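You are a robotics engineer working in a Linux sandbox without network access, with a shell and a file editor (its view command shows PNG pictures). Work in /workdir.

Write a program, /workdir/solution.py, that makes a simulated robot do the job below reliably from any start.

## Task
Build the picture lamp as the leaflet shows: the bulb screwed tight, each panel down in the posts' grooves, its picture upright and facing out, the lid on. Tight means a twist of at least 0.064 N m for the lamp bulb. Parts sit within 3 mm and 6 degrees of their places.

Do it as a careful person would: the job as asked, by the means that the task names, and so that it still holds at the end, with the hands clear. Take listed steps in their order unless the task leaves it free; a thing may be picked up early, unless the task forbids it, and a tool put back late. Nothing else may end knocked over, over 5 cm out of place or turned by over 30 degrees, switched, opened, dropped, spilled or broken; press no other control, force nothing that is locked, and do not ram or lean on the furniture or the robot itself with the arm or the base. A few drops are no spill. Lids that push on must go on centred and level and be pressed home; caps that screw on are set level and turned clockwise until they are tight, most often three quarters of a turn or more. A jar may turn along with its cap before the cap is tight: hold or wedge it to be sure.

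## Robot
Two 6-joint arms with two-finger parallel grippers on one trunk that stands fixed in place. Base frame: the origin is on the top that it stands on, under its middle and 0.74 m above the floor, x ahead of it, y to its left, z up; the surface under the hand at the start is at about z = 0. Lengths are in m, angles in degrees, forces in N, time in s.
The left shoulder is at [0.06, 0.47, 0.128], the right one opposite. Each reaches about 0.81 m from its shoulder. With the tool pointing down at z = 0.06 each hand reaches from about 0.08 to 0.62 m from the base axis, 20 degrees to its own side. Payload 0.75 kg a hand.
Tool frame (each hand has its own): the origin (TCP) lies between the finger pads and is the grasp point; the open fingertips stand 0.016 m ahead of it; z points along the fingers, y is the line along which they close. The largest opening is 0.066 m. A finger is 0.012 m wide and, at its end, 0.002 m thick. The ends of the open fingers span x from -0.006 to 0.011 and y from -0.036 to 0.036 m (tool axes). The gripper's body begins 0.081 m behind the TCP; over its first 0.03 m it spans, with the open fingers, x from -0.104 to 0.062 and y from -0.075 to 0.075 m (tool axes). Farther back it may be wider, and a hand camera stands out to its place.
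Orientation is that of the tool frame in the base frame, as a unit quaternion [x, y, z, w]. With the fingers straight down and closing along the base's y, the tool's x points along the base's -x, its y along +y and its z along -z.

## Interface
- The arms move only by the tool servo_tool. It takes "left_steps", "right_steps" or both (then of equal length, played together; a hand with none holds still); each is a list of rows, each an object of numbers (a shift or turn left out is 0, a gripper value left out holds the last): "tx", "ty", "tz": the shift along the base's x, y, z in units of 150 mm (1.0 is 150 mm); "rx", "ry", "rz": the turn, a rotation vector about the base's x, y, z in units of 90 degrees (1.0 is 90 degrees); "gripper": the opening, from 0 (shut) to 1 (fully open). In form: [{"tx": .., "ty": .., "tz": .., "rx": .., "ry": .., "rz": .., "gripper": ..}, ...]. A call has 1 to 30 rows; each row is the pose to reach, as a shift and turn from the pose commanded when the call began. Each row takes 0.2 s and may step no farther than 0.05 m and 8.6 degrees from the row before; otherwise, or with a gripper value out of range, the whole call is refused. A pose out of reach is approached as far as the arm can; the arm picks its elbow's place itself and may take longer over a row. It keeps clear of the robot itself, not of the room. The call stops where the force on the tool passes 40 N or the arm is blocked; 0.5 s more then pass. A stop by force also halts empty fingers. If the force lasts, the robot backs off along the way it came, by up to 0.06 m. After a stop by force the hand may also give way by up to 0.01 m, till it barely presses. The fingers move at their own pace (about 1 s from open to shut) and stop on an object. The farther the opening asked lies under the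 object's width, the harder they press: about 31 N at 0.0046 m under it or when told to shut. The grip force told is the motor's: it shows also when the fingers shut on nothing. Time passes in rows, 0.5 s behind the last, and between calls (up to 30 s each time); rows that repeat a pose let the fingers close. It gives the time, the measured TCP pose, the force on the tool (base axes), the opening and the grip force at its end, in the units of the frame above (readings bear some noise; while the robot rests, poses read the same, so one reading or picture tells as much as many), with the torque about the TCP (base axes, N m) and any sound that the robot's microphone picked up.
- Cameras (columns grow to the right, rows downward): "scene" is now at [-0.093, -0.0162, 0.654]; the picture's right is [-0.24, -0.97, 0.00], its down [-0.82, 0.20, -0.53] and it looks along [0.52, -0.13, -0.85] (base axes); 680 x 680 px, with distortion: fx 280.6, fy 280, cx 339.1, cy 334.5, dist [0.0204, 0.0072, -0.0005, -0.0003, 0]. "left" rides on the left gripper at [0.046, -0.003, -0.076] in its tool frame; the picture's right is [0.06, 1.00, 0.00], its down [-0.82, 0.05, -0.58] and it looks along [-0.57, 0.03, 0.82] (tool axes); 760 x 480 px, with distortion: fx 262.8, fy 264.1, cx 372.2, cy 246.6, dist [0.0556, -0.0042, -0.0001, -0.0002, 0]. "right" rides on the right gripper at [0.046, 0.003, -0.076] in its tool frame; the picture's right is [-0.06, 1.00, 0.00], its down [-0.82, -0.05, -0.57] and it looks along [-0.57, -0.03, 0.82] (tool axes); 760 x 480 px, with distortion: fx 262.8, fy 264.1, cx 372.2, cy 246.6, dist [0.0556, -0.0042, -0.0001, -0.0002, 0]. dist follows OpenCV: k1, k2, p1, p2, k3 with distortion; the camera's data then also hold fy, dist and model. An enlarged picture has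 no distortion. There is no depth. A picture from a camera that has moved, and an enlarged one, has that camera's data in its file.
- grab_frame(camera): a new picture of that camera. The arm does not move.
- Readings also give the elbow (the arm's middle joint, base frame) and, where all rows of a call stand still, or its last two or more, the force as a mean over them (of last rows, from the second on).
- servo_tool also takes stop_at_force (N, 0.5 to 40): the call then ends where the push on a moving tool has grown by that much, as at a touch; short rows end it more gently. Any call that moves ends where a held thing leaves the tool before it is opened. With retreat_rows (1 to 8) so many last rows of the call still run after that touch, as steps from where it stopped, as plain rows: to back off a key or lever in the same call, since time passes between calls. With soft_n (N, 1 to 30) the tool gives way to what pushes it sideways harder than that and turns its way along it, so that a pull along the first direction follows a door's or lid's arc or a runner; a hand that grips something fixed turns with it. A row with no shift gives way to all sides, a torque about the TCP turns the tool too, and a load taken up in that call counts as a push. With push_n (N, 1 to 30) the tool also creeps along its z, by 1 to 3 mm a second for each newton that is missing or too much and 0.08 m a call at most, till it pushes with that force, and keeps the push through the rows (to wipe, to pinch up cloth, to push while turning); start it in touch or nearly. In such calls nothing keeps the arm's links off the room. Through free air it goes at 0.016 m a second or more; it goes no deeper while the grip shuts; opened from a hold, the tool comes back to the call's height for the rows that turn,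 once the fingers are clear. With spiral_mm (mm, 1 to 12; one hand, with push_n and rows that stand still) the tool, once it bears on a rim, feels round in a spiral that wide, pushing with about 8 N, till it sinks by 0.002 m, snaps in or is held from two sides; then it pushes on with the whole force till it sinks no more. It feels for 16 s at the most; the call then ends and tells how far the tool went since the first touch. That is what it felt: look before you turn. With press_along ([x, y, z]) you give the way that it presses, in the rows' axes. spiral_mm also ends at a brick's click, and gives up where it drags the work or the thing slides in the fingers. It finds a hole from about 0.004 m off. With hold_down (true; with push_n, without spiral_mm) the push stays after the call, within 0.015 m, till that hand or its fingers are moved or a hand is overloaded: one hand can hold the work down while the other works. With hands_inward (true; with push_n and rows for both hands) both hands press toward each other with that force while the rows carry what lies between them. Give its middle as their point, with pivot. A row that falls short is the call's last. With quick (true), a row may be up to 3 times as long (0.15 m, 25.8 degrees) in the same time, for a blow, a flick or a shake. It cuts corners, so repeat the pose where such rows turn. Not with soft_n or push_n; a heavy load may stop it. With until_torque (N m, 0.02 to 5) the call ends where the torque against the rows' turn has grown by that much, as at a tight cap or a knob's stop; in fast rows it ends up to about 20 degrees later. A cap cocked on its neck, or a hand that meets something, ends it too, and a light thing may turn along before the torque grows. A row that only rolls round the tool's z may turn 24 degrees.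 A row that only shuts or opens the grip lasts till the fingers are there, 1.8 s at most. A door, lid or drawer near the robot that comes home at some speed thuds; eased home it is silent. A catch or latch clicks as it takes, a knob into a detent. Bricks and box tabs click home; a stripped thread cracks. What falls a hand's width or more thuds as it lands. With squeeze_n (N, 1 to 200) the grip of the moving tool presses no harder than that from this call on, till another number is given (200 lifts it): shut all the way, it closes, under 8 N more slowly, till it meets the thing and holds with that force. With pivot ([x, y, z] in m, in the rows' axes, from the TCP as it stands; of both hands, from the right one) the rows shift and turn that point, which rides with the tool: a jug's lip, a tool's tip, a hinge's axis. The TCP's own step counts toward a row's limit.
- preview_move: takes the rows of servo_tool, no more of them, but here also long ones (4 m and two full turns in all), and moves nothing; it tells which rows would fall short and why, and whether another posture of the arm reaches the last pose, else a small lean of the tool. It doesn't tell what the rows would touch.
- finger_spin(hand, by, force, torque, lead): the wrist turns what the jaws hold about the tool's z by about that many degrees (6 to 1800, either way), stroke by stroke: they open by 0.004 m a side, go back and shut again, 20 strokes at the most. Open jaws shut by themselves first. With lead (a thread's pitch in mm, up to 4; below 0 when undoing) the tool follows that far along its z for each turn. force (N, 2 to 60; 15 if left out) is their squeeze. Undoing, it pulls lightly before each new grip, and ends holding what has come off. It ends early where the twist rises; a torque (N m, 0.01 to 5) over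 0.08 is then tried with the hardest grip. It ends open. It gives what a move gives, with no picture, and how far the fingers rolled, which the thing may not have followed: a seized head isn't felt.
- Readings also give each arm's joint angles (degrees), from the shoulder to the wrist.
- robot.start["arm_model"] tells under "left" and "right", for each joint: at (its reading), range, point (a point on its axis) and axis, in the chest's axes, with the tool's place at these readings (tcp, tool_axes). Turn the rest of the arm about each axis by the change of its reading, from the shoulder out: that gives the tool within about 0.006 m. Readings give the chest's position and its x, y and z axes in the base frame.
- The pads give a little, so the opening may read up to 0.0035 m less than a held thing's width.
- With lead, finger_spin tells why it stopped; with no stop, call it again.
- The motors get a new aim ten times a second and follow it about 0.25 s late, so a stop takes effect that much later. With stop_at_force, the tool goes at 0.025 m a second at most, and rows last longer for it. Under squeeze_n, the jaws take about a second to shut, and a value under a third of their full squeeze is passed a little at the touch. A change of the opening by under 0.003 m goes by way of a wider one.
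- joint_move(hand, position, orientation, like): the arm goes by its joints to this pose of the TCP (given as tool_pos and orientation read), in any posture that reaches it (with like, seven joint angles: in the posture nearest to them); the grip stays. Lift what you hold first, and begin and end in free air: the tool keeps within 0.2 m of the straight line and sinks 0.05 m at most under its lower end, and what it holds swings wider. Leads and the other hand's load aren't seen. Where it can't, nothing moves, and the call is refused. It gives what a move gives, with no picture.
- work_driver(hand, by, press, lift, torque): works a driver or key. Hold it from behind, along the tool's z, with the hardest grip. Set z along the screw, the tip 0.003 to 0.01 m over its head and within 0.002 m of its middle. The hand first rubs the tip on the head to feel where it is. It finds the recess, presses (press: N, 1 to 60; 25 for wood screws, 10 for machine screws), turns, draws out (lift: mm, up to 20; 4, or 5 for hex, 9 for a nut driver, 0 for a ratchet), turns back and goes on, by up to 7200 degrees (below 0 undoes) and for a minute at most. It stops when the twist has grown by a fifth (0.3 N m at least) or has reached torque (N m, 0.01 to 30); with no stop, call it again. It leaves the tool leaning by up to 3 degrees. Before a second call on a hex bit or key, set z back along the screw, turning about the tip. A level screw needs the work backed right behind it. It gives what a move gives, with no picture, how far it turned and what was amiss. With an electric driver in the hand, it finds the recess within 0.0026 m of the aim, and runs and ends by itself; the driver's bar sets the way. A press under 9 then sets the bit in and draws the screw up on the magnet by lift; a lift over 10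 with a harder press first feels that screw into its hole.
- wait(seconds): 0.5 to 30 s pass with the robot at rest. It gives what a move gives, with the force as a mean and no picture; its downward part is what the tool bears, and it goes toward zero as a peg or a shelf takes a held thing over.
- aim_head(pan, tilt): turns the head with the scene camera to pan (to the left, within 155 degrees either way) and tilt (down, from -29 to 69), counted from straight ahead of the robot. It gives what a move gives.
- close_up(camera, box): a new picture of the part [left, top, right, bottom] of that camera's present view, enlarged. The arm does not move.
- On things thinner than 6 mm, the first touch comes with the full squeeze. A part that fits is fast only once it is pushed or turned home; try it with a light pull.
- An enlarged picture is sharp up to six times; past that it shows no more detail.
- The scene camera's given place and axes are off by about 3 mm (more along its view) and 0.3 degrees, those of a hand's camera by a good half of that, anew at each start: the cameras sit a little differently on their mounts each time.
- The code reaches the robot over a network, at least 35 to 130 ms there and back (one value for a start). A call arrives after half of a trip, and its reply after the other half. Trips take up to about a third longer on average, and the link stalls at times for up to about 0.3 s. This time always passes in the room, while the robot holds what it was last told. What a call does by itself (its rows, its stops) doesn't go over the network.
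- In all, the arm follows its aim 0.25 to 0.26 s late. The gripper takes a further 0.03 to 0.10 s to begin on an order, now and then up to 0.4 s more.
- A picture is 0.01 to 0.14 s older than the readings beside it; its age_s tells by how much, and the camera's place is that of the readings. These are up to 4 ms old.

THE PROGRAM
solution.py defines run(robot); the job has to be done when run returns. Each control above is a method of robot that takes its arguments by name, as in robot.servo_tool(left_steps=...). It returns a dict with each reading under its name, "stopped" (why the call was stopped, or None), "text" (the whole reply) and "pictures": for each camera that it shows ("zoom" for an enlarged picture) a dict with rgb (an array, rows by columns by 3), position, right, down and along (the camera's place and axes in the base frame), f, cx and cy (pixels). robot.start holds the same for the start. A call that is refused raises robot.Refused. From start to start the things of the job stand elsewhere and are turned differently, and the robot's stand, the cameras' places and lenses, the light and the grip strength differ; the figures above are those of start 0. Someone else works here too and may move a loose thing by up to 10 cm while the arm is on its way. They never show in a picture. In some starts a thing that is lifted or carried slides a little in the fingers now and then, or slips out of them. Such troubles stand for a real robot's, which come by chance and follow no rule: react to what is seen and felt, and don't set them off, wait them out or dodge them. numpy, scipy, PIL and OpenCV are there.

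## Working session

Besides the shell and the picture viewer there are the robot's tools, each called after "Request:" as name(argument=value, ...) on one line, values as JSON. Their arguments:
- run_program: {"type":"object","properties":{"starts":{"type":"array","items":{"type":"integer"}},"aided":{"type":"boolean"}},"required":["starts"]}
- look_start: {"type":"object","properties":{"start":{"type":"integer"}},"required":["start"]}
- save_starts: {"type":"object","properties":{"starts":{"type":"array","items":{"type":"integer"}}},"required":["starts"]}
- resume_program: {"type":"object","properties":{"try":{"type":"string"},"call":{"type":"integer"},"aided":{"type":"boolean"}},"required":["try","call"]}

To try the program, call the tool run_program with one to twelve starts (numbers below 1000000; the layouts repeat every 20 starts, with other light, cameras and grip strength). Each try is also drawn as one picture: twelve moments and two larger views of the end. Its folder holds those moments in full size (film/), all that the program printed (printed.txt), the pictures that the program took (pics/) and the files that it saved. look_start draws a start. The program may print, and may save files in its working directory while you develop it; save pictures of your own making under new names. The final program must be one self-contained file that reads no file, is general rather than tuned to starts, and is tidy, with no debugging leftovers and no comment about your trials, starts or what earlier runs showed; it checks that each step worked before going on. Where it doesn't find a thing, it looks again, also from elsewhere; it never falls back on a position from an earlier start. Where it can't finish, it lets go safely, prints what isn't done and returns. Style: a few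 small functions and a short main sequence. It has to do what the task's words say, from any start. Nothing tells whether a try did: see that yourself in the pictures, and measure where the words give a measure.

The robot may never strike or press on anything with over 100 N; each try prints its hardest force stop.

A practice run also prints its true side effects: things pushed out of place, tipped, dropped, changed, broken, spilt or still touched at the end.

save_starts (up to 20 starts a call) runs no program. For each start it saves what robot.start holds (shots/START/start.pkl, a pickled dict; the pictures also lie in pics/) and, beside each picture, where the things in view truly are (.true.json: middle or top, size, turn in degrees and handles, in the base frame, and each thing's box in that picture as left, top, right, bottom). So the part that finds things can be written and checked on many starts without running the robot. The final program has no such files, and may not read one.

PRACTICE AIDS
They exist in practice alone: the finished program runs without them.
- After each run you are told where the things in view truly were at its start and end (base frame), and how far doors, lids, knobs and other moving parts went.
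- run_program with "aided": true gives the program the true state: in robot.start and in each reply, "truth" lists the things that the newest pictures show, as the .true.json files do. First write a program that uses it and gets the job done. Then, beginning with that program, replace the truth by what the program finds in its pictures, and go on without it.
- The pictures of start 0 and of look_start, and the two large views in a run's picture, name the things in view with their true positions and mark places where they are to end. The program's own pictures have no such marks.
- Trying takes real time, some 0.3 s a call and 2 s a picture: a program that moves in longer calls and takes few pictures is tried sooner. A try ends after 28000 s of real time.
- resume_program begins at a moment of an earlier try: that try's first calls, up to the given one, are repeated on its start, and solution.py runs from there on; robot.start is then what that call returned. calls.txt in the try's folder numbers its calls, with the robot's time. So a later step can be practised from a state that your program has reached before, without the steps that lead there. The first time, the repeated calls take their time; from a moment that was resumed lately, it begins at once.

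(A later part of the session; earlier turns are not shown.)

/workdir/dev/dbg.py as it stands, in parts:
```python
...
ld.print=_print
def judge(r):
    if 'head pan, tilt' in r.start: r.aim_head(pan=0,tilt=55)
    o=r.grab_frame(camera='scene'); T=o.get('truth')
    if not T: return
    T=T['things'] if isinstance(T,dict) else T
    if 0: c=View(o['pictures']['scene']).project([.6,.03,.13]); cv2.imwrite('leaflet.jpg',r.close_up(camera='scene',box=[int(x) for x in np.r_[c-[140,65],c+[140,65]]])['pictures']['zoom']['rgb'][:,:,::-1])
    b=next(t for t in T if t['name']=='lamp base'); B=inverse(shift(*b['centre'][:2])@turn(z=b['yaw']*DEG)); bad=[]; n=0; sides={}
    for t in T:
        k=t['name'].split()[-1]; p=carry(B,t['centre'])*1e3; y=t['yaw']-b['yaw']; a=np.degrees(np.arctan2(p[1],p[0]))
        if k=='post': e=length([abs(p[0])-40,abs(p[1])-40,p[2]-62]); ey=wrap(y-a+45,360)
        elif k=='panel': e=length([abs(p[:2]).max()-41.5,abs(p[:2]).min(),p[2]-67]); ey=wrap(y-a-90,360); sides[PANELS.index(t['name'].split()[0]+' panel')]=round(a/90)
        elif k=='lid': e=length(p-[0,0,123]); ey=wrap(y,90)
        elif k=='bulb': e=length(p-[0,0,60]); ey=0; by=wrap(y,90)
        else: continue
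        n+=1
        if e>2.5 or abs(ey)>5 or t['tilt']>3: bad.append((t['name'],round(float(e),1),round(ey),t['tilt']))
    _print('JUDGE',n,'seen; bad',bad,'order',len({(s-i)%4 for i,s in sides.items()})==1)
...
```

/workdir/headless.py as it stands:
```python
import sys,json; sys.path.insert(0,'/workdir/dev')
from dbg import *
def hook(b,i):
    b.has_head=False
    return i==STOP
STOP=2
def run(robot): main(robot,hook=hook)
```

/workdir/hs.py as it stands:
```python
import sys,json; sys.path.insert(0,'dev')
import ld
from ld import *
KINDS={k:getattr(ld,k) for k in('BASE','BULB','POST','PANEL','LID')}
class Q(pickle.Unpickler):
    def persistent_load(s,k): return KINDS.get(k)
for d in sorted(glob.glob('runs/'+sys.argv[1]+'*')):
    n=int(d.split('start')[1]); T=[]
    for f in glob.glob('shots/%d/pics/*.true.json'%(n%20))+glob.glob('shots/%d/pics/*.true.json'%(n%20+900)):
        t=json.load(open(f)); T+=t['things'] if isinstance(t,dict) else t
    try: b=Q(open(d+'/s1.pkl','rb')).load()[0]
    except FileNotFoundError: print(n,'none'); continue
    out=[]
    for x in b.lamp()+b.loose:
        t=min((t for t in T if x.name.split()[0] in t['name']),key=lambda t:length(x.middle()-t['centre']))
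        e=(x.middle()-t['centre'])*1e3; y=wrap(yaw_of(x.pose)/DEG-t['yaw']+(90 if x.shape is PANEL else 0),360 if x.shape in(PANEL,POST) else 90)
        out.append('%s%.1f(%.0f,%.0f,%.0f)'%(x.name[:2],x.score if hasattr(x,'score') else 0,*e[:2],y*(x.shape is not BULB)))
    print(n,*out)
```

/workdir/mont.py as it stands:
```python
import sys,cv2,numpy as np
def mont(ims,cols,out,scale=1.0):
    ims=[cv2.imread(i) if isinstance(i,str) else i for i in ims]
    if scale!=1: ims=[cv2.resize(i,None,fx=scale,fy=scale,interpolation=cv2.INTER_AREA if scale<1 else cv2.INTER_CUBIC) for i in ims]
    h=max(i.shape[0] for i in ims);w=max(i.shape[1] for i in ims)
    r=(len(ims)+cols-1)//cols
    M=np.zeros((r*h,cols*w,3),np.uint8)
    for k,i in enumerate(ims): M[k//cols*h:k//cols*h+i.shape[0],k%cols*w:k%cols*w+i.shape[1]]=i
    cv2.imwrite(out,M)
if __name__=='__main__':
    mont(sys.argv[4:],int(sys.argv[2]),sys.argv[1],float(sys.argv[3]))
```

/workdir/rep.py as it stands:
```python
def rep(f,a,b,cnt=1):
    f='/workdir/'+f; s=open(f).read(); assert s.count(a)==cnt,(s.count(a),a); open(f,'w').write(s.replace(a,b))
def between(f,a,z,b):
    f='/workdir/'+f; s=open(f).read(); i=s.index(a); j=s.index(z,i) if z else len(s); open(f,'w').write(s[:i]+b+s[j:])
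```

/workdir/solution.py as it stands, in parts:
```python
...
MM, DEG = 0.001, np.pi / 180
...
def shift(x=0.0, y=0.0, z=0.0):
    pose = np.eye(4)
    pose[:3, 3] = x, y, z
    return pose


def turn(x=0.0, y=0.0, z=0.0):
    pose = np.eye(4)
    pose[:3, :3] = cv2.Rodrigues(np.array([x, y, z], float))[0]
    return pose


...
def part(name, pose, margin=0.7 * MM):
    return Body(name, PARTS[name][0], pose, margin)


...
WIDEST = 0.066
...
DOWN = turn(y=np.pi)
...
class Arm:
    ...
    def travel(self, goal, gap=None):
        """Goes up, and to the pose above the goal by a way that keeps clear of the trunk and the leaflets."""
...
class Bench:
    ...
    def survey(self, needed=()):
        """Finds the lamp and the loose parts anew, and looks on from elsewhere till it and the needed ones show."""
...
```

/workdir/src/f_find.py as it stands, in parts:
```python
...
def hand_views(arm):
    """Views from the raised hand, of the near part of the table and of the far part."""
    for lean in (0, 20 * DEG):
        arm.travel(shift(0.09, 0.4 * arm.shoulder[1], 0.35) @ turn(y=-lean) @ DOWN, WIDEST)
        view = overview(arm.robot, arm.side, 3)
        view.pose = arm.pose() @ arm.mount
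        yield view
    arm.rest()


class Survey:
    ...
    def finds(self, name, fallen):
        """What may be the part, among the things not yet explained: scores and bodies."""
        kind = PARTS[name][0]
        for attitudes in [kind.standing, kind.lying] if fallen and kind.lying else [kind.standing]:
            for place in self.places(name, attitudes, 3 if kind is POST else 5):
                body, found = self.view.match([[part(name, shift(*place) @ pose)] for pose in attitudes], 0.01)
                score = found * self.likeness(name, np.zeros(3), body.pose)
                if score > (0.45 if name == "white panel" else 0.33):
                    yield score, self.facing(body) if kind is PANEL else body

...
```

```bash
cd /workdir && cp good2.py solution.py; r=$(ls runs | tail -1 | cut -c1-3); echo $r; python hs.py $r; cut -c1-200 runs/${r}_start307/dev.txt
```

```text
044
306 ba0.0(-0,0,1) li0.8(1,5,1) wh0.7(2,6,1) ye0.8(-1,4,2) bl0.6(-1,2,2) po0.7(36,-37,130) po0.6(3,1,-0) po0.6(31,-15,49) po0.6(4,1,3) bu0.7(-0,3,0)
307 ba0.0(-5,1,1) li0.9(-4,-2,1) wh0.6(2,7,-3) ye0.8(-1,6,1) bl0.6(-7,-0,1) gr0.7(1,8,1) po0.7(-4,0,-0) po0.7(-3,0,-0) po0.7(-2,0,-0) po0.6(-0,-0,-1) bu0.6(-3,1,0)
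312 ba0.0(-9,0,0) li0.9(-7,-0,1) wh0.7(-9,0,1) ye0.8(-7,4,0) bl0.7(-7,4,-0) gr0.9(-6,4,-0) po0.7(-7,-0,-1) po0.7(-8,1,-0) po0.7(-8,0,-1) po0.6(-8,0,-1) bu0.9(-9,0,-0)
318 ba0.0(2,3,-0) li0.8(1,4,-0) wh0.5(2,2,-3) ye0.8(9,1,1) bl0.6(9,0,-0) gr0.6(10,1,1) po0.7(4,4,2) po0.7(2,3,3) po0.6(1,3,3) po0.6(2,2,-0) bu0.5(-0,3,-0)
0 STEP 0 finding the parts real 1
76   f001 survey [358.2 -83.6] ['lid 0.87', 'whi 0.66', 'yel 0.79', 'blu 0.72', 'gre 0.56', 'pos 0.74', 'pos 0.67', 'pos 0.64', 'pos 0.61', 'bul 0.58']
76   f002 survey [358.2 -83.6] ['lid 0.87', 'whi 0.66', 'yel 0.79', 'blu 0.72', 'gre 0.56', 'pos 0.74', 'pos 0.67', 'pos 0.64', 'pos 0.61', 'bul 0.58']
76   f003 survey [358.2 -83.6] ['lid 0.87', 'whi 0.66', 'yel 0.79', 'blu 0.72', 'gre 0.56', 'pos 0.74', 'pos 0.67', 'pos 0.64', 'pos 0.61', 'bul 0.58']
76   f004 survey [358.2 -83.6] ['lid 0.87', 'whi 0.66', 'yel 0.79', 'blu 0.72', 'gre 0.56', 'pos 0.74', 'pos 0.67', 'pos 0.64', 'pos 0.61', 'bul 0.58']
79   f005 l sight_lamp base 1 found 0.85 0.84 578 [-14.7  13.2  -2.3   0.2  -1.8   1.2] gap 65.8
82   f006 l sight_lamp base 1 found 0.79 0.75 477 [-1.9 -1.   0.2 -0.1 -0.1 -0. ] gap 65.8
87   f007 r sight_lamp base 1 found 0.76 0.72 536 [ 13.5 -10.8  -4.1  -2.2  -1.6  -0.2] gap 66.2
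90   f008 r sight_lamp base 1 found 0.80 0.73 690 [-1.3 -0.1  0.9 -0.4  0.4  0.2] gap 66.2
162   f009 survey [332.7 -68.4] ['lid 0.89', 'whi 0.57', 'yel 0.84', 'blu 0.64', 'gre 0.74', 'pos 0.72', 'pos 0.68', 'pos 0.66', 'pos 0.64', 'bul 0.62']
162   f010 survey [332.7 -68.4] ['lid 0.89', 'whi 0.57', 'yel 0.84', 'blu 0.64', 'gre 0.74', 'pos 0.72', 'pos 0.68', 'pos 0.66', 'pos 0.64', 'bul 0.62']
162   f011 survey [332.7 -68.4] ['lid 0.89', 'whi 0.57', 'yel 0.84', 'blu 0.64', 'gre 0.74', 'pos 0.72', 'pos 0.68', 'pos 0.66', 'pos 0.64', 'bul 0.62']
162   f012 survey [332.7 -68.4] ['lid 0.89', 'whi 0.57', 'yel 0.84', 'blu 0.64', 'gre 0.74', 'pos 0.72', 'pos 0.68', 'pos 0.66', 'pos 0.64', 'bul 0.62']
162 STEP 1 setting out the base real 390
162   pick base right cost 0.0 lean 0 [332.7 -68.4   0. ]
165   f013 r locate base 1 found 0.90 0.89 584 [ 2.   0.9  0.8  0.1 -0.2 -0.2] gap 66.2
167   f014 r locate base 1 found 0.90 0.89 503 [ 0.2 -0.2 -0.1  0.   0.  -0.1] gap 44.0
173   f015 r check_load base 1 found 0.75 0.73 404 [-0.1 -0.4  0.4 -0.1 -0.2  0. ] gap 25.8
181   f016 r sight_lamp base 1 found 0.80 0.78 674 [ 0.4  1.2 -1.8  0.2 -0.3 -0.2] gap 65.8
181 STEP 2 setting the bulb in real 439
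184 !! JUDGE 10 seen; bad [('corner post', 161.9, -159, 0), ('corner post', 201.5, -154, 0), ('corner post', 243.8, 119, 0), ('corner post', 287.5, 31, 0), ('white picture panel', 181.2, 165, 2), ('ye
```

```bash
cd /workdir && grep survey runs/044_start306/dev.txt | cut -c1-170 | awk 'NR%4==1'; grep survey runs/044_start318/dev.txt | cut -c1-170| awk 'NR%4==1'; python mont.py v/look.png 2 0.42 runs/044_start306/f01{3,4,5,6}.jpg runs/044_start318/f010.jpg runs/044_start318/f012.jpg
```

```text
76   f001 survey [ 53.5 157.3] ['lid 0.76', 'whi 0.80', 'yel 0.70', 'blu 0.54', 'gre 0.48', 'pos 0.62', 'pos 0.60', 'pos 0.60', 'pos 0.49', 'bul 0.61']
162   f009 survey [ 69.7 169.7] ['lid 0.83', 'whi 0.74', 'yel 0.85', 'blu 0.64', 'pos 0.68L', 'pos 0.66L', 'pos 0.63', 'pos 0.59L', 'bul 0.65']
240   f013 survey [ 69.9 170.3] ['lid 0.82', 'whi 0.73', 'yel 0.84', 'blu 0.64', 'pos 0.66L', 'pos 0.63', 'pos 0.63L', 'pos 0.63', 'bul 0.65']
76   f001 survey [ 367.6 -175.4] ['lid 0.82', 'yel 0.70', 'blu 0.63', 'gre 0.54', 'pos 0.67', 'pos 0.65', 'pos 0.63', 'pos 0.61', 'bul 0.44']
160   f009 survey [ 384.1 -179.5] ['lid 0.87', 'yel 0.75', 'blu 0.63', 'gre 0.58', 'pos 0.68', 'pos 0.68', 'pos 0.62', 'pos 0.62', 'bul 0.54']
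236   f013 survey [ 383.5 -178.8] ['lid 0.85', 'whi 0.46', 'yel 0.80', 'blu 0.63', 'gre 0.59', 'pos 0.68', 'pos 0.67', 'pos 0.62', 'pos 0.62', 'bul 0.49']
```

View /workdir/v/look.png

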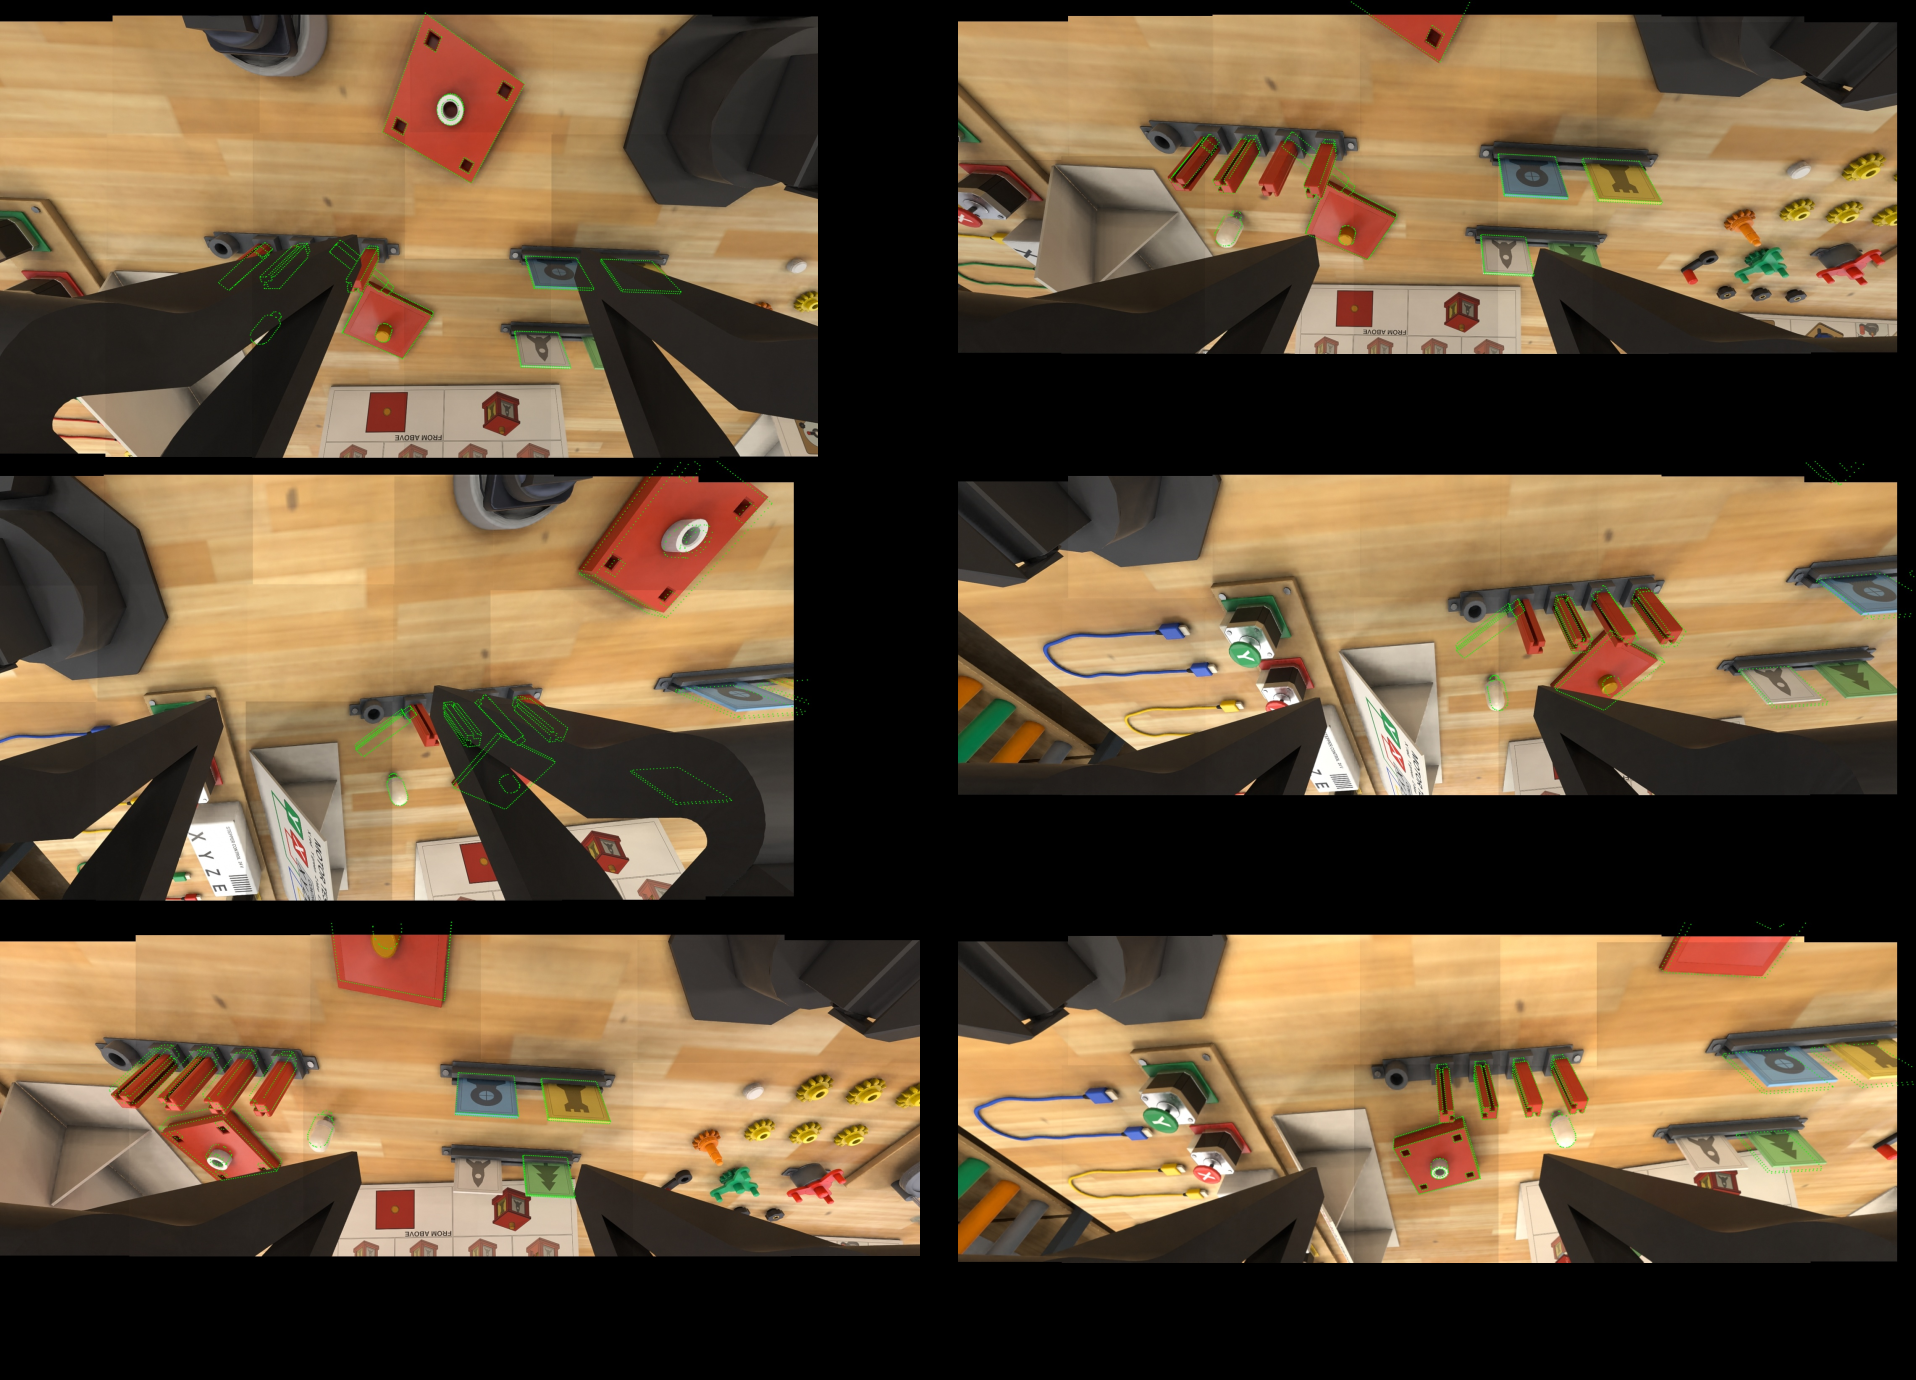

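```bash
cd /workdir && cat > e.py <<'E'
from rep import *
F='src/f_find.py'
rep(F,'''    """Views from the raised hand, of the near part of the table and of the far part."""
    for lean in (0, 20 * DEG):
        arm.travel(shift(0.09, 0.4 * arm.shoulder[1], 0.35) @ turn(y=-lean) @ DOWN, WIDEST)
''','''    """Views from the raised hand, from near to far; what the fingers hide in one shows in another."""
    for x, lean in ((0.09, 0), (0.12, 10), (0.16, 20)):
        arm.travel(shift(x, 0.4 * arm.shoulder[1], 0.35) @ turn(y=-lean * DEG) @ DOWN, WIDEST)
''')
rep(F,'''        for attitudes in [kind.standing, kind.lying] if fallen and kind.lying else [kind.standing]:
''','''        for attitudes, odds in [(kind.standing, 1)] + ([(kind.lying, 0.7)] if fallen and kind.lying else []):
''')
rep(F,"yield score, self.facing","yield score * odds, self.facing")
rep('dev/dbg.py',"        judge(r)\n","        if len(bench.built)==11: judge(r)\n")
E
python e.py; grep -h "survey.*L'" runs/0[23]*/dev.txt | cut -c1-170 | head; grep -c "survey.*L'" runs/0[23]*/dev.txt | grep -v ":0"; sed -i 's/STOP=2/STOP=99/' headless.py; cp headless.py solution.py
```

```text
89   f014 survey [139.6 -26.2] ['lid 0.92', 'whi 0.80', 'yel -1.00', 'blu -1.00', 'gre -1.00', 'pos 0.67', 'pos 0.67', 'pos 0.67', 'pos 0.61', 'bul 0.46L']
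233   f048 survey [155.2  -0.7] ['lid 0.74', 'whi -1.00', 'yel -1.00', 'blu -1.00', 'gre -1.00', 'pos 0.65', 'pos 0.46L']
281   f060 survey [155.4  -0.7] ['lid 0.79', 'whi -1.00', 'yel -1.00', 'blu -1.00', 'gre -1.00', 'pos 0.50L']
304   f064 survey [155.4  -0.7] ['lid 0.79', 'whi -1.00', 'yel -1.00', 'blu -1.00', 'gre -1.00', 'pos 0.47L']
48   f006 survey [248.3  -7.5] ['lid 0.81', 'whi -1.00', 'yel -1.00', 'blu -1.00', 'gre -1.00', 'pos 0.79L', 'pos 0.68', 'pos 0.65', 'pos 0.63', 'bul 0.66']
202   f031 survey [208.4   1.2] ['lid 0.84', 'whi -1.00', 'yel -1.00', 'blu -1.00', 'gre -1.00', 'pos 0.68', 'pos 0.65', 'pos 0.65', 'pos 0.79L']
233   f034 survey [209.3   3.3] ['lid 0.81', 'whi -1.00', 'yel -1.00', 'blu -1.00', 'gre -1.00', 'pos 0.68', 'pos 0.65', 'pos 0.63', 'pos 0.79L']
270   f039 survey [203.    6.2] ['lid 0.81', 'whi -1.00', 'yel -1.00', 'blu -1.00', 'gre -1.00', 'pos 0.69', 'pos 0.66', 'pos 0.65', 'pos 0.55L']
101   f017 survey [172.8   2.4] ['lid 0.79', 'whi -1.00', 'yel -1.00', 'blu -1.00', 'gre -1.00', 'pos 0.63', 'pos 0.62', 'pos 0.62', 'pos 0.41', 'bul 0.38L']
123   f018 survey [172.8   2.4] ['lid 0.79', 'whi -1.00', 'yel -1.00', 'blu -1.00', 'gre -1.00', 'pos 0.63', 'pos 0.62', 'pos 0.61', 'pos 0.42', 'bul 0.68L']
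runs/025_start32/dev.txt:1
runs/025_start40/dev.txt:3
runs/026_start28/dev.txt:4
runs/026_start30/dev.txt:3
```

Request:
run_program(starts=[307,306,312,318,315,316,311,305], aided=true)

```text
start 307: the program ran to its end; ended at 874 s after 598 calls; force stops 0; side effects: none; picture: runs/045_start307/film.png
truly, at the start (base frame, m): lamp base middle [0.338, -0.069, 0.022], turned 163.0 degrees; corner post middle [0.24, -0.229, 0.053], turned 90.0 degrees; corner post middle [0.24, -0.276, 0.053], turned 0.0 degrees; corner post middle [0.24, -0.323, 0.053], turned -90.0 degrees; white picture panel middle [0.371, 0.06, 0.044], turned -90.0 degrees; yellow picture panel middle [0.241, 0.165, 0.044], turned -90.0 degrees; blue picture panel middle [0.241, 0.06, 0.044], turned -90.0 degrees; green picture panel middle [0.371, 0.165, 0.044], turned -90.0 degrees; lamp lid middle [0.096, -0.238, 0.021], turned -71.0 degrees; lamp bulb middle [0.324, -0.237, 0.033], turned 136.0 degrees; leaflet middle [0.543, -0.019, 0.133], turned -87.0 degrees; wiring chart middle [0.47, -0.496, 0.098], turned 0.0 degrees; sun gear middle [0.32, 0.395, 0.028], turned -90.0 degrees; gearbox crank middle [0.41, 0.4, 0.016], turned -20.0 degrees; planet gear middle [0.298, 0.459, 0.009], turned -68.0 degrees
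truly, at the end (base frame, m): lamp base middle [0.162, 0.005, 0.022], turned 118.0 degrees; corner post middle [0.179, 0.059, 0.062], turned 28.0 degrees; corner post middle [0.108, 0.021, 0.062], turned 118.0 degrees; corner post middle [0.216, -0.012, 0.062], turned -62.0 degrees; corner post middle [0.145, -0.05, 0.062], turned -152.0 degrees; white picture panel middle [0.199, 0.024, 0.067], turned 118.0 degrees; yellow picture panel middle [0.143, 0.041, 0.067], turned -152.0 degrees; blue picture panel middle [0.125, -0.015, 0.067], turned -62.0 degrees; green picture panel middle [0.182, -0.033, 0.067], turned 28.0 degrees; lamp lid middle [0.163, 0.004, 0.123], turned -62.0 degrees; lamp bulb middle [0.162, 0.005, 0.06], turned 165.0 degrees; shaft cap middle [0.24, 0.405, 0.006], turned 0.0 degrees; sun gear middle [0.32, 0.395, 0.028], turned -90.0 degrees; planet gear middle [0.298, 0.459, 0.009], turned -68.0 degrees; planet gear middle [0.232, 0.479, 0.009], turned -68.0 degrees; gearbox crank middle [0.41, 0.4, 0.016], turned -20.0 degrees
595 built
598 JUDGE 10 seen; bad [] order True

start 306: the program ran to its end; ended at 877 s after 606 calls; force stops 0; side effects: none; picture: runs/045_start306/film.png
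truly, at the start (base frame, m): lamp base middle [0.07, 0.17, 0.022], turned -117.0 degrees; corner post middle [0.24, 0.068, 0.053], turned 90.0 degrees; corner post middle [0.24, 0.021, 0.053], turned 90.0 degrees; corner post middle [0.24, -0.026, 0.053], turned 0.0 degrees; corner post middle [0.24, -0.073, 0.053], turned -90.0 degrees; white picture panel middle [0.371, 0.31, 0.044], turned -90.0 degrees; yellow picture panel middle [0.241, 0.415, 0.044], turned -90.0 degrees; blue picture panel middle [0.241, 0.31, 0.044], turned -90.0 degrees; green picture panel middle [0.371, 0.415, 0.044], turned -90.0 degrees; lamp lid middle [0.364, 0.072, 0.021], turned 150.0 degrees; lamp bulb middle [0.362, -0.096, 0.033], turned -101.0 degrees; wiring chart middle [0.47, -0.246, 0.098], turned 0.0 degrees; leaflet middle [0.601, 0.168, 0.133], turned -87.0 degrees; sun gear middle [0.32, 0.645, 0.028], turned -90.0 degrees; shaft cap middle [0.24, 0.655, 0.006], turned 0.0 degrees; gearbox crank middle [0.41, 0.65, 0.016], turned -20.0 degrees
truly, at the end (base frame, m): lamp base middle [0.157, 0.001, 0.022], turned 177.0 degrees; corner post middle [0.119, 0.042, 0.062], turned 87.0 degrees; corner post middle [0.199, 0.039, 0.062], turned -3.0 degrees; corner post middle [0.116, -0.038, 0.062], turned 177.0 degrees; corner post middle [0.196, -0.041, 0.062], turned -93.0 degrees; white picture panel middle [0.159, 0.042, 0.067], turned 178.0 degrees; yellow picture panel middle [0.115, 0.002, 0.067], turned -92.0 degrees; blue picture panel middle [0.155, -0.041, 0.067], turned -3.0 degrees; green picture panel middle [0.199, -0.002, 0.067], turned 87.0 degrees; lamp lid middle [0.158, 0.0, 0.123], turned 88.0 degrees; lamp bulb middle [0.157, 0.001, 0.06],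 turned -105.0 degrees; wiring chart middle [0.47, -0.246, 0.098], turned 0.0 degrees; sun gear middle [0.32, 0.645, 0.028], turned -90.0 degrees; shaft cap middle [0.24, 0.655, 0.006], turned 0.0 degrees
602 built
606 JUDGE 10 seen; bad [] order True

start 312: the program ran to its end; ended at 941 s after 717 calls; force stops 0; side effects: none; picture: runs/045_start312/film.png
truly, at the start (base frame, m): lamp base middle [0.316, -0.09, 0.022], turned 6.0 degrees; corner post middle [0.19, -0.182, 0.053], turned 90.0 degrees; corner post middle [0.19, -0.229, 0.053], turned 90.0 degrees; corner post middle [0.19, -0.276, 0.053], turned 0.0 degrees; corner post middle [0.19, -0.323, 0.053], turned -90.0 degrees; white picture panel middle [0.321, 0.06, 0.044], turned -90.0 degrees; yellow picture panel middle [0.191, 0.165, 0.044], turned -90.0 degrees; blue picture panel middle [0.191, 0.06, 0.044], turned -90.0 degrees; green picture panel middle [0.321, 0.165, 0.044], turned -90.0 degrees; lamp lid middle [0.081, -0.222, 0.021], turned -144.0 degrees; lamp bulb middle [0.154, -0.098, 0.033], turned -167.0 degrees; wiring chart middle [0.42, -0.496, 0.098], turned 0.0 degrees; leaflet middle [0.545, -0.125, 0.133], turned -96.0 degrees; sun gear middle [0.27, 0.395, 0.028], turned -90.0 degrees; gearbox crank middle [0.36, 0.4, 0.016], turned -20.0 degrees
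truly, at the end (base frame, m): lamp base middle [0.255, -0.03, 0.022], turned 43.0 degrees; corner post middle [0.257, 0.027, 0.062], turned 43.0 degrees; corner post middle [0.198, -0.028, 0.062], turned 133.0 degrees; corner post middle [0.312, -0.032, 0.062], turned -47.0 degrees; corner post middle [0.253, -0.086, 0.062], turned -137.0 degrees; white picture panel middle [0.227, 0.001, 0.067], turned -137.0 degrees; yellow picture panel middle [0.224, -0.058, 0.067], turned -47.0 degrees; blue picture panel middle [0.283, -0.06, 0.067], turned 43.0 degrees; green picture panel middle [0.285, -0.001, 0.067], turned 133.0 degrees; lamp lid middle [0.255, -0.03, 0.123], turned -137.0 degrees; lamp bulb middle [0.255, -0.03, 0.06], turned -140.0 degrees; sun gear middle [0.27, 0.395, 0.028], turned -90.0 degrees; shaft cap middle [0.19, 0.405, 0.006], turned 0.0 degrees; planet gear middle [0.248, 0.459, 0.009], turned -68.0 degrees; gearbox crank middle [0.36, 0.4, 0.016], turned -20.0 degrees; planet gear middle [0.182, 0.479, 0.009], turned -68.0 degrees
567 Trouble: the green panel does not sit right
713 built
717 JUDGE 10 seen; bad [] order True

start 318: the program ran to its end; ended at 1014 s after 730 calls; force stops 0; side effects: none; picture: runs/045_start318/film.png
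truly, at the start (base frame, m): lamp base middle [0.382, -0.182, 0.022], turned -74.0 degrees; corner post middle [0.24, -0.032, 0.053], turned 90.0 degrees; corner post middle [0.24, -0.079, 0.053], turned 90.0 degrees; corner post middle [0.24, -0.126, 0.053], turned 0.0 degrees; corner post middle [0.24, -0.173, 0.053], turned -90.0 degrees; white picture panel middle [0.371, 0.21, 0.044], turned -90.0 degrees; yellow picture panel middle [0.241, 0.315, 0.044], turned -90.0 degrees; blue picture panel middle [0.241, 0.21, 0.044], turned -90.0 degrees; green picture panel middle [0.371, 0.315, 0.044], turned -90.0 degrees; lamp lid middle [0.108, 0.109, 0.021], turned 174.0 degrees; lamp bulb middle [0.323, -0.01, 0.033], turned -58.0 degrees; leaflet middle [0.533, 0.181, 0.133], turned -84.0 degrees; wiring chart middle [0.47, -0.346, 0.098], turned 0.0 degrees
truly, at the end (base frame, m): lamp base middle [0.147, -0.027, 0.022], turned 74.0 degrees; corner post middle [0.12, 0.023, 0.062], turned 74.0 degrees; corner post middle [0.197, 0.0, 0.062], turned -15.0 degrees; corner post middle [0.098, -0.055, 0.062], turned 164.0 degrees; corner post middle [0.174, -0.077, 0.062], turned -106.0 degrees; white picture panel middle [0.135, -0.067, 0.067], turned -16.0 degrees; yellow picture panel middle [0.187, -0.039, 0.067], turned 74.0 degrees; blue picture panel middle [0.159, 0.013, 0.067], turned 164.0 degrees; green picture panel middle [0.107, -0.016, 0.067], turned -106.0 degrees; lamp lid middle [0.147, -0.027, 0.123], turned -16.0 degrees; wiring chart middle [0.47, -0.346, 0.098], turned 0.0 degrees; shaft cap middle [0.24, 0.555, 0.006], turned 0.0 degrees; sun gear middle [0.32, 0.545, 0.028], turned -90.0 degrees; leaflet middle [0.533, 0.181, 0.133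], turned -84.0 degrees; planet gear middle [0.298, 0.609, 0.009], turned -68.0 degrees; gearbox crank middle [0.41, 0.55, 0.016], turned -20.0 degrees
586 Trouble: the lid is not where it was expected
726 built
730 JUDGE 9 seen; bad [] order True

start 315: the program ran to its end; ended at 1054 s after 722 calls; force stops 0; side effects: none; picture: runs/045_start315/film.png
truly, at the start (base frame, m): lamp base middle [0.357, -0.087, 0.022], turned 92.0 degrees; corner post middle [0.24, -0.082, 0.053], turned 90.0 degrees; corner post middle [0.24, -0.129, 0.053], turned 90.0 degrees; corner post middle [0.24, -0.176, 0.053], turned 0.0 degrees; corner post middle [0.24, -0.223, 0.053], turned -90.0 degrees; white picture panel middle [0.371, 0.16, 0.044], turned -90.0 degrees; yellow picture panel middle [0.241, 0.265, 0.044], turned -90.0 degrees; blue picture panel middle [0.241, 0.16, 0.044], turned -90.0 degrees; green picture panel middle [0.371, 0.265, 0.044], turned -90.0 degrees; lamp lid middle [0.449, -0.222, 0.021], turned -77.0 degrees; lamp bulb middle [0.159, -0.067, 0.033], turned 29.0 degrees; leaflet middle [0.593, 0.152, 0.133], turned -72.0 degrees; wiring chart middle [0.47, -0.396, 0.098], turned 0.0 degrees
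truly, at the end (base frame, m): lamp base middle [0.18, 0.018, 0.022], turned 161.0 degrees; corner post middle [0.155, 0.069, 0.062], turned 71.0 degrees; corner post middle [0.231, 0.043, 0.062], turned -19.0 degrees; corner post middle [0.129, -0.007, 0.062], turned 161.0 degrees; corner post middle [0.205, -0.033, 0.062], turned -109.0 degrees; white picture panel middle [0.193, 0.058, 0.067], turned 162.0 degrees; yellow picture panel middle [0.141, 0.031, 0.067], turned -109.0 degrees; blue picture panel middle [0.166, -0.022, 0.067], turned -19.0 degrees; green picture panel middle [0.22, 0.005, 0.067], turned 71.0 degrees; lamp lid middle [0.179, 0.018, 0.123], turned -19.0 degrees; lamp bulb middle [0.18, 0.018, 0.06], turned 101.0 degrees; shaft cap middle [0.24, 0.505, 0.006], turned 0.0 degrees; sun gear middle [0.32, 0.495, 0.028], turned -90.0 degrees; wiring chart middle [0.47, -0.396, 0.098], turned 0.0 degrees; planet gear middle [0.298, 0.559, 0.009], turned -68.0 degrees; planet gear middle [0.232, 0.579, 0.009], turned -68.0 degrees
107 Trouble: the base is not where it was expected
718 built
722 JUDGE 10 seen; bad [] order True

start 316: the program ran to its end; ended at 892 s after 599 calls; force stops 0; side effects: none; picture: runs/045_start316/film.png
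truly, at the start (base frame, m): lamp base middle [0.07, 0.143, 0.022], turned 116.0 degrees; corner post middle [0.24, -0.032, 0.053], turned 90.0 degrees; corner post middle [0.24, -0.079, 0.053], turned 90.0 degrees; corner post middle [0.24, -0.126, 0.053], turned 0.0 degrees; corner post middle [0.24, -0.173, 0.053], turned -90.0 degrees; white picture panel middle [0.371, 0.21, 0.044], turned -90.0 degrees; yellow picture panel middle [0.241, 0.315, 0.044], turned -90.0 degrees; blue picture panel middle [0.241, 0.21, 0.044], turned -90.0 degrees; green picture panel middle [0.371, 0.315, 0.044], turned -90.0 degrees; lamp lid middle [0.387, -0.187, 0.021], turned -171.0 degrees; lamp bulb middle [0.473, -0.042, 0.033], turned -9.0 degrees; sun gear middle [0.32, 0.545, 0.028], turned -90.0 degrees; shaft cap middle [0.24, 0.555, 0.006], turned 0.0 degrees; gearbox crank middle [0.41, 0.55, 0.016], turned -20.0 degrees; planet gear middle [0.298, 0.609, 0.009], turned -68.0 degrees; planet gear middle [0.232, 0.629, 0.009], turned -68.0 degrees
truly, at the end (base frame, m): lamp base middle [0.156, 0.021, 0.022], turned 146.0 degrees; corner post middle [0.145, 0.077, 0.062], turned 57.0 degrees; corner post middle [0.212, 0.032, 0.062], turned -34.0 degrees; corner post middle [0.101, 0.01, 0.062], turned 146.0 degrees; corner post middle [0.168, -0.034, 0.062], turned -123.0 degrees; white picture panel middle [0.133, -0.013, 0.067], turned -33.0 degrees; yellow picture panel middle [0.191, -0.002, 0.067], turned 56.0 degrees; blue picture panel middle [0.179, 0.055, 0.067], turned 146.0 degrees; green picture panel middle [0.122, 0.044, 0.067], turned -124.0 degrees; lamp lid middle [0.156, 0.022, 0.123], turned 57.0 degrees; wiring chart middle [0.47,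 -0.346, 0.098], turned 0.0 degrees; sun gear middle [0.32, 0.545, 0.028], turned -90.0 degrees; shaft cap middle [0.24, 0.555, 0.006], turned 0.0 degrees; gearbox crank middle [0.41, 0.55, 0.016], turned -20.0 degrees; planet gear middle [0.298, 0.609, 0.009], turned -68.0 degrees; planet gear middle [0.232, 0.629, 0.009], turned -68.0 degrees
595 built
599 JUDGE 10 seen; bad [] order True

start 311: the program ran to its end; ended at 876 s after 601 calls; force stops 0; side effects: none; picture: runs/045_start311/film.png
truly, at the start (base frame, m): lamp base middle [0.176, -0.029, 0.022], turned 151.0 degrees; corner post middle [0.24, -0.132, 0.053], turned 90.0 degrees; corner post middle [0.24, -0.179, 0.053], turned 90.0 degrees; corner post middle [0.24, -0.226, 0.053], turned 0.0 degrees; corner post middle [0.24, -0.273, 0.053], turned -90.0 degrees; white picture panel middle [0.371, 0.11, 0.044], turned -90.0 degrees; yellow picture panel middle [0.241, 0.215, 0.044], turned -90.0 degrees; blue picture panel middle [0.241, 0.11, 0.044], turned -90.0 degrees; green picture panel middle [0.371, 0.215, 0.044], turned -90.0 degrees; lamp lid middle [0.375, -0.148, 0.021], turned -122.0 degrees; lamp bulb middle [0.109, -0.308, 0.033], turned 118.0 degrees; wiring chart middle [0.47, -0.446, 0.098], turned 0.0 degrees; leaflet middle [0.629, 0.011, 0.133], turned -93.0 degrees; sun gear middle [0.32, 0.445, 0.028], turned -90.0 degrees; gearbox crank middle [0.41, 0.45, 0.016], turned -20.0 degrees; shaft cap middle [0.24, 0.455, 0.006], turned 0.0 degrees
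truly, at the end (base frame, m): lamp base middle [0.168, 0.002, 0.022], turned 133.0 degrees; corner post middle [0.17, 0.058, 0.062], turned 44.0 degrees; corner post middle [0.111, 0.003, 0.062], turned 133.0 degrees; corner post middle [0.225, -0.001, 0.062], turned -47.0 degrees; corner post middle [0.166, -0.055, 0.062], turned -137.0 degrees; white picture panel middle [0.138, -0.027, 0.067], turned -47.0 degrees; yellow picture panel middle [0.196, -0.029, 0.067], turned 43.0 degrees; blue picture panel middle [0.199, 0.029, 0.067], turned 133.0 degrees; green picture panel middle [0.14, 0.031, 0.067], turned -137.0 degrees; lamp lid middle [0.168, 0.001, 0.123], turned -137.0 degrees; shaft cap middle [0.24, 0.455, 0.006], turned 0.0 degrees; sun gear middle [0.32, 0.445, 0.028], turned -90.0 degrees; planet gear middle [0.298, 0.509, 0.009], turned -68.0 degrees; planet gear middle [0.232, 0.529, 0.009], turned -68.0 degrees; gearbox crank middle [0.41, 0.45, 0.016], turned -20.0 degrees; wiring chart middle [0.47, -0.446, 0.098], turned 0.0 degrees
597 built
601 JUDGE 9 seen; bad [] order True

start 305: the program ran to its end; ended at 975 s after 713 calls; force stops 0; side effects: none; picture: runs/045_start305/film.png
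truly, at the start (base frame, m): lamp base middle [0.246, -0.073, 0.022], turned 162.0 degrees; corner post middle [0.24, -0.182, 0.053], turned 90.0 degrees; corner post middle [0.24, -0.229, 0.053], turned 90.0 degrees; corner post middle [0.24, -0.276, 0.053], turned 0.0 degrees; corner post middle [0.24, -0.323, 0.053], turned -90.0 degrees; white picture panel middle [0.371, 0.06, 0.044], turned -90.0 degrees; yellow picture panel middle [0.241, 0.165, 0.044], turned -90.0 degrees; blue picture panel middle [0.241, 0.06, 0.044], turned -90.0 degrees; green picture panel middle [0.371, 0.165, 0.044], turned -90.0 degrees; lamp lid middle [0.405, -0.283, 0.021], turned 162.0 degrees; lamp bulb middle [0.288, -0.389, 0.033], turned -160.0 degrees; leaflet middle [0.598, -0.141, 0.133], turned -92.0 degrees; wiring chart middle [0.47, -0.496, 0.098], turned 0.0 degrees; sun gear middle [0.32, 0.395, 0.028], turned -90.0 degrees; gearbox crank middle [0.41, 0.4, 0.016], turned -20.0 degrees; shaft cap middle [0.24, 0.405, 0.006], turned 0.0 degrees
truly, at the end (base frame, m): lamp base middle [0.164, 0.005, 0.022], turned 85.0 degrees; corner post middle [0.127, 0.047, 0.062], turned 86.0 degrees; corner post middle [0.207, 0.041, 0.062], turned -4.0 degrees; corner post middle [0.121, -0.032, 0.062], turned 175.0 degrees; corner post middle [0.201, -0.039, 0.062], turned -94.0 degrees; white picture panel middle [0.205, 0.001, 0.067], turned 86.0 degrees; yellow picture panel middle [0.167, 0.045, 0.067], turned 176.0 degrees; blue picture panel middle [0.123, 0.007, 0.067], turned -94.0 degrees; green picture panel middle [0.16, -0.037, 0.067], turned -4.0 degrees; lamp lid middle [0.164, 0.004, 0.123], turned 86.0 degrees; lamp bulb middle [0.164, 0.005, 0.06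], turned 137.0 degrees; shaft cap middle [0.24, 0.405, 0.006], turned 0.0 degrees; sun gear middle [0.32, 0.395, 0.028], turned -90.0 degrees; planet gear middle [0.298, 0.459, 0.009], turned -68.0 degrees; planet gear middle [0.232, 0.479, 0.009], turned -68.0 degrees; gearbox crank middle [0.41, 0.4, 0.016], turned -20.0 degrees
512 Trouble: the blue panel is not where it was expected
709 built
713 JUDGE 10 seen; bad [] order True
```

```bash
cd /workdir && cp good2.py solution.py; r=$(ls runs | tail -1 | cut -c1-3); echo $r; python hs.py $r; python nm.py $r | cut -c1-220
```

```text
045
305 ba0.0(11,2,2) li0.8(1,3,2) wh0.9(12,5,1) ye0.9(5,7,2) bl0.7(9,2,1) gr0.8(9,10,1) po0.7(-2,1,-0) po0.6(0,-1,1) po0.6(1,1,-0) po0.6(3,1,-1) bu0.5(4,-0,-0)
306 ba0.0(0,-0,1) li0.8(2,4,1) wh0.8(2,3,1) ye0.8(-2,2,1) bl0.6(-1,-0,1) gr0.8(1,5,2) po0.6(5,0,2) po0.6(5,-0,2) po0.6(3,0,-0) po0.6(4,-1,2) bu0.7(0,-1,0)
307 ba0.0(3,2,1) li0.9(-3,-3,1) wh0.7(-7,3,2) ye0.9(-1,2,1) bl0.6(1,2,1) gr0.7(3,4,1) po0.7(-4,-0,-0) po0.7(-3,-0,-0) po0.7(-2,-0,-0) po0.6(-1,-1,-1) bu0.6(-2,1,0)
311 ba0.0(4,2,-0) li0.8(3,-6,-0) wh0.8(6,3,-0) ye0.9(4,2,0) bl0.7(7,2,-0) gr0.8(6,3,0) po0.7(2,-7,-2) po0.7(3,-7,1) po0.6(2,-5,-2) po0.6(2,-3,-2) bu0.9(1,-2,-0)
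312 ba0.0(-8,1,0) li0.9(-8,-1,1) wh0.8(-6,4,-0) ye0.9(-9,4,-0) bl0.7(-6,4,-0) gr0.9(-7,4,-0) po0.7(-8,-0,-1) po0.7(-7,-0,-1) po0.6(-7,1,1) po0.7(-7,1,0) bu0.9(-8,-1,-0)
315 ba0.0(12,-1,1) li0.8(15,-1,1) wh0.7(19,6,1) ye0.8(15,8,1) bl0.6(15,7,1) gr0.8(16,6,2) po0.7(14,-2,1) po0.7(13,-2,1) po0.7(15,-2,-0) po0.6(12,-1,3) bu0.9(12,-3,-0)
316 ba0.0(-3,1,2) li0.9(-2,10,1) wh0.8(-2,7,2) ye0.8(-6,3,2) bl0.7(-4,4,1) gr0.8(-3,9,2) po0.7(-1,8,3) po0.7(-4,5,2) po0.6(-7,5,4) po0.6(-5,5,4) bu0.6(-8,12,0)
318 ba0.0(1,2,0) li0.9(-0,2,-0) wh0.6(5,2,1) ye0.8(7,2,1) bl0.6(8,1,0) gr0.6(11,3,1) po0.7(2,3,3) po0.7(3,3,-178) po0.6(2,1,1) po0.6(2,3,2) bu0.6(-1,1,-0)
045_start305 234 pick bulb right cost 7.3 lean 22 | 413 entered post 4.4 | f073 locate white panel 0.48 | f078 load 0.2 3.7 0.8 0.3 -0. -0. | f083 locate yellow panel 0.53 | f093 locate blue panel 0.31 | f094 locate blue
045_start306 
045_start307 f071 locate white panel 0.49
045_start311 
045_start312 477 pick yellow panel left cost 1.6 lean -12 | 567 !! Trouble: the green panel does not sit right
045_start315 f007 sight_lamp base 0.22 | f008 sight_lamp base 0.25 | f009 sight_lamp base 0.43 | 107 !! Trouble: the base is not where it was expected | f016 sight_lamp base 0.25 | f017 sight_lamp base 0.31 | f036 check_
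045_start316 
045_start318 466 pick white panel left cost 6.9 lean -12 | 552 pick green panel left cost 3.3 lean 0 | f111 locate lid 0.01 | f112 locate lid 0.08 | f113 locate lid 0.18 | 586 !! Trouble: the lid is not where it was expe
```

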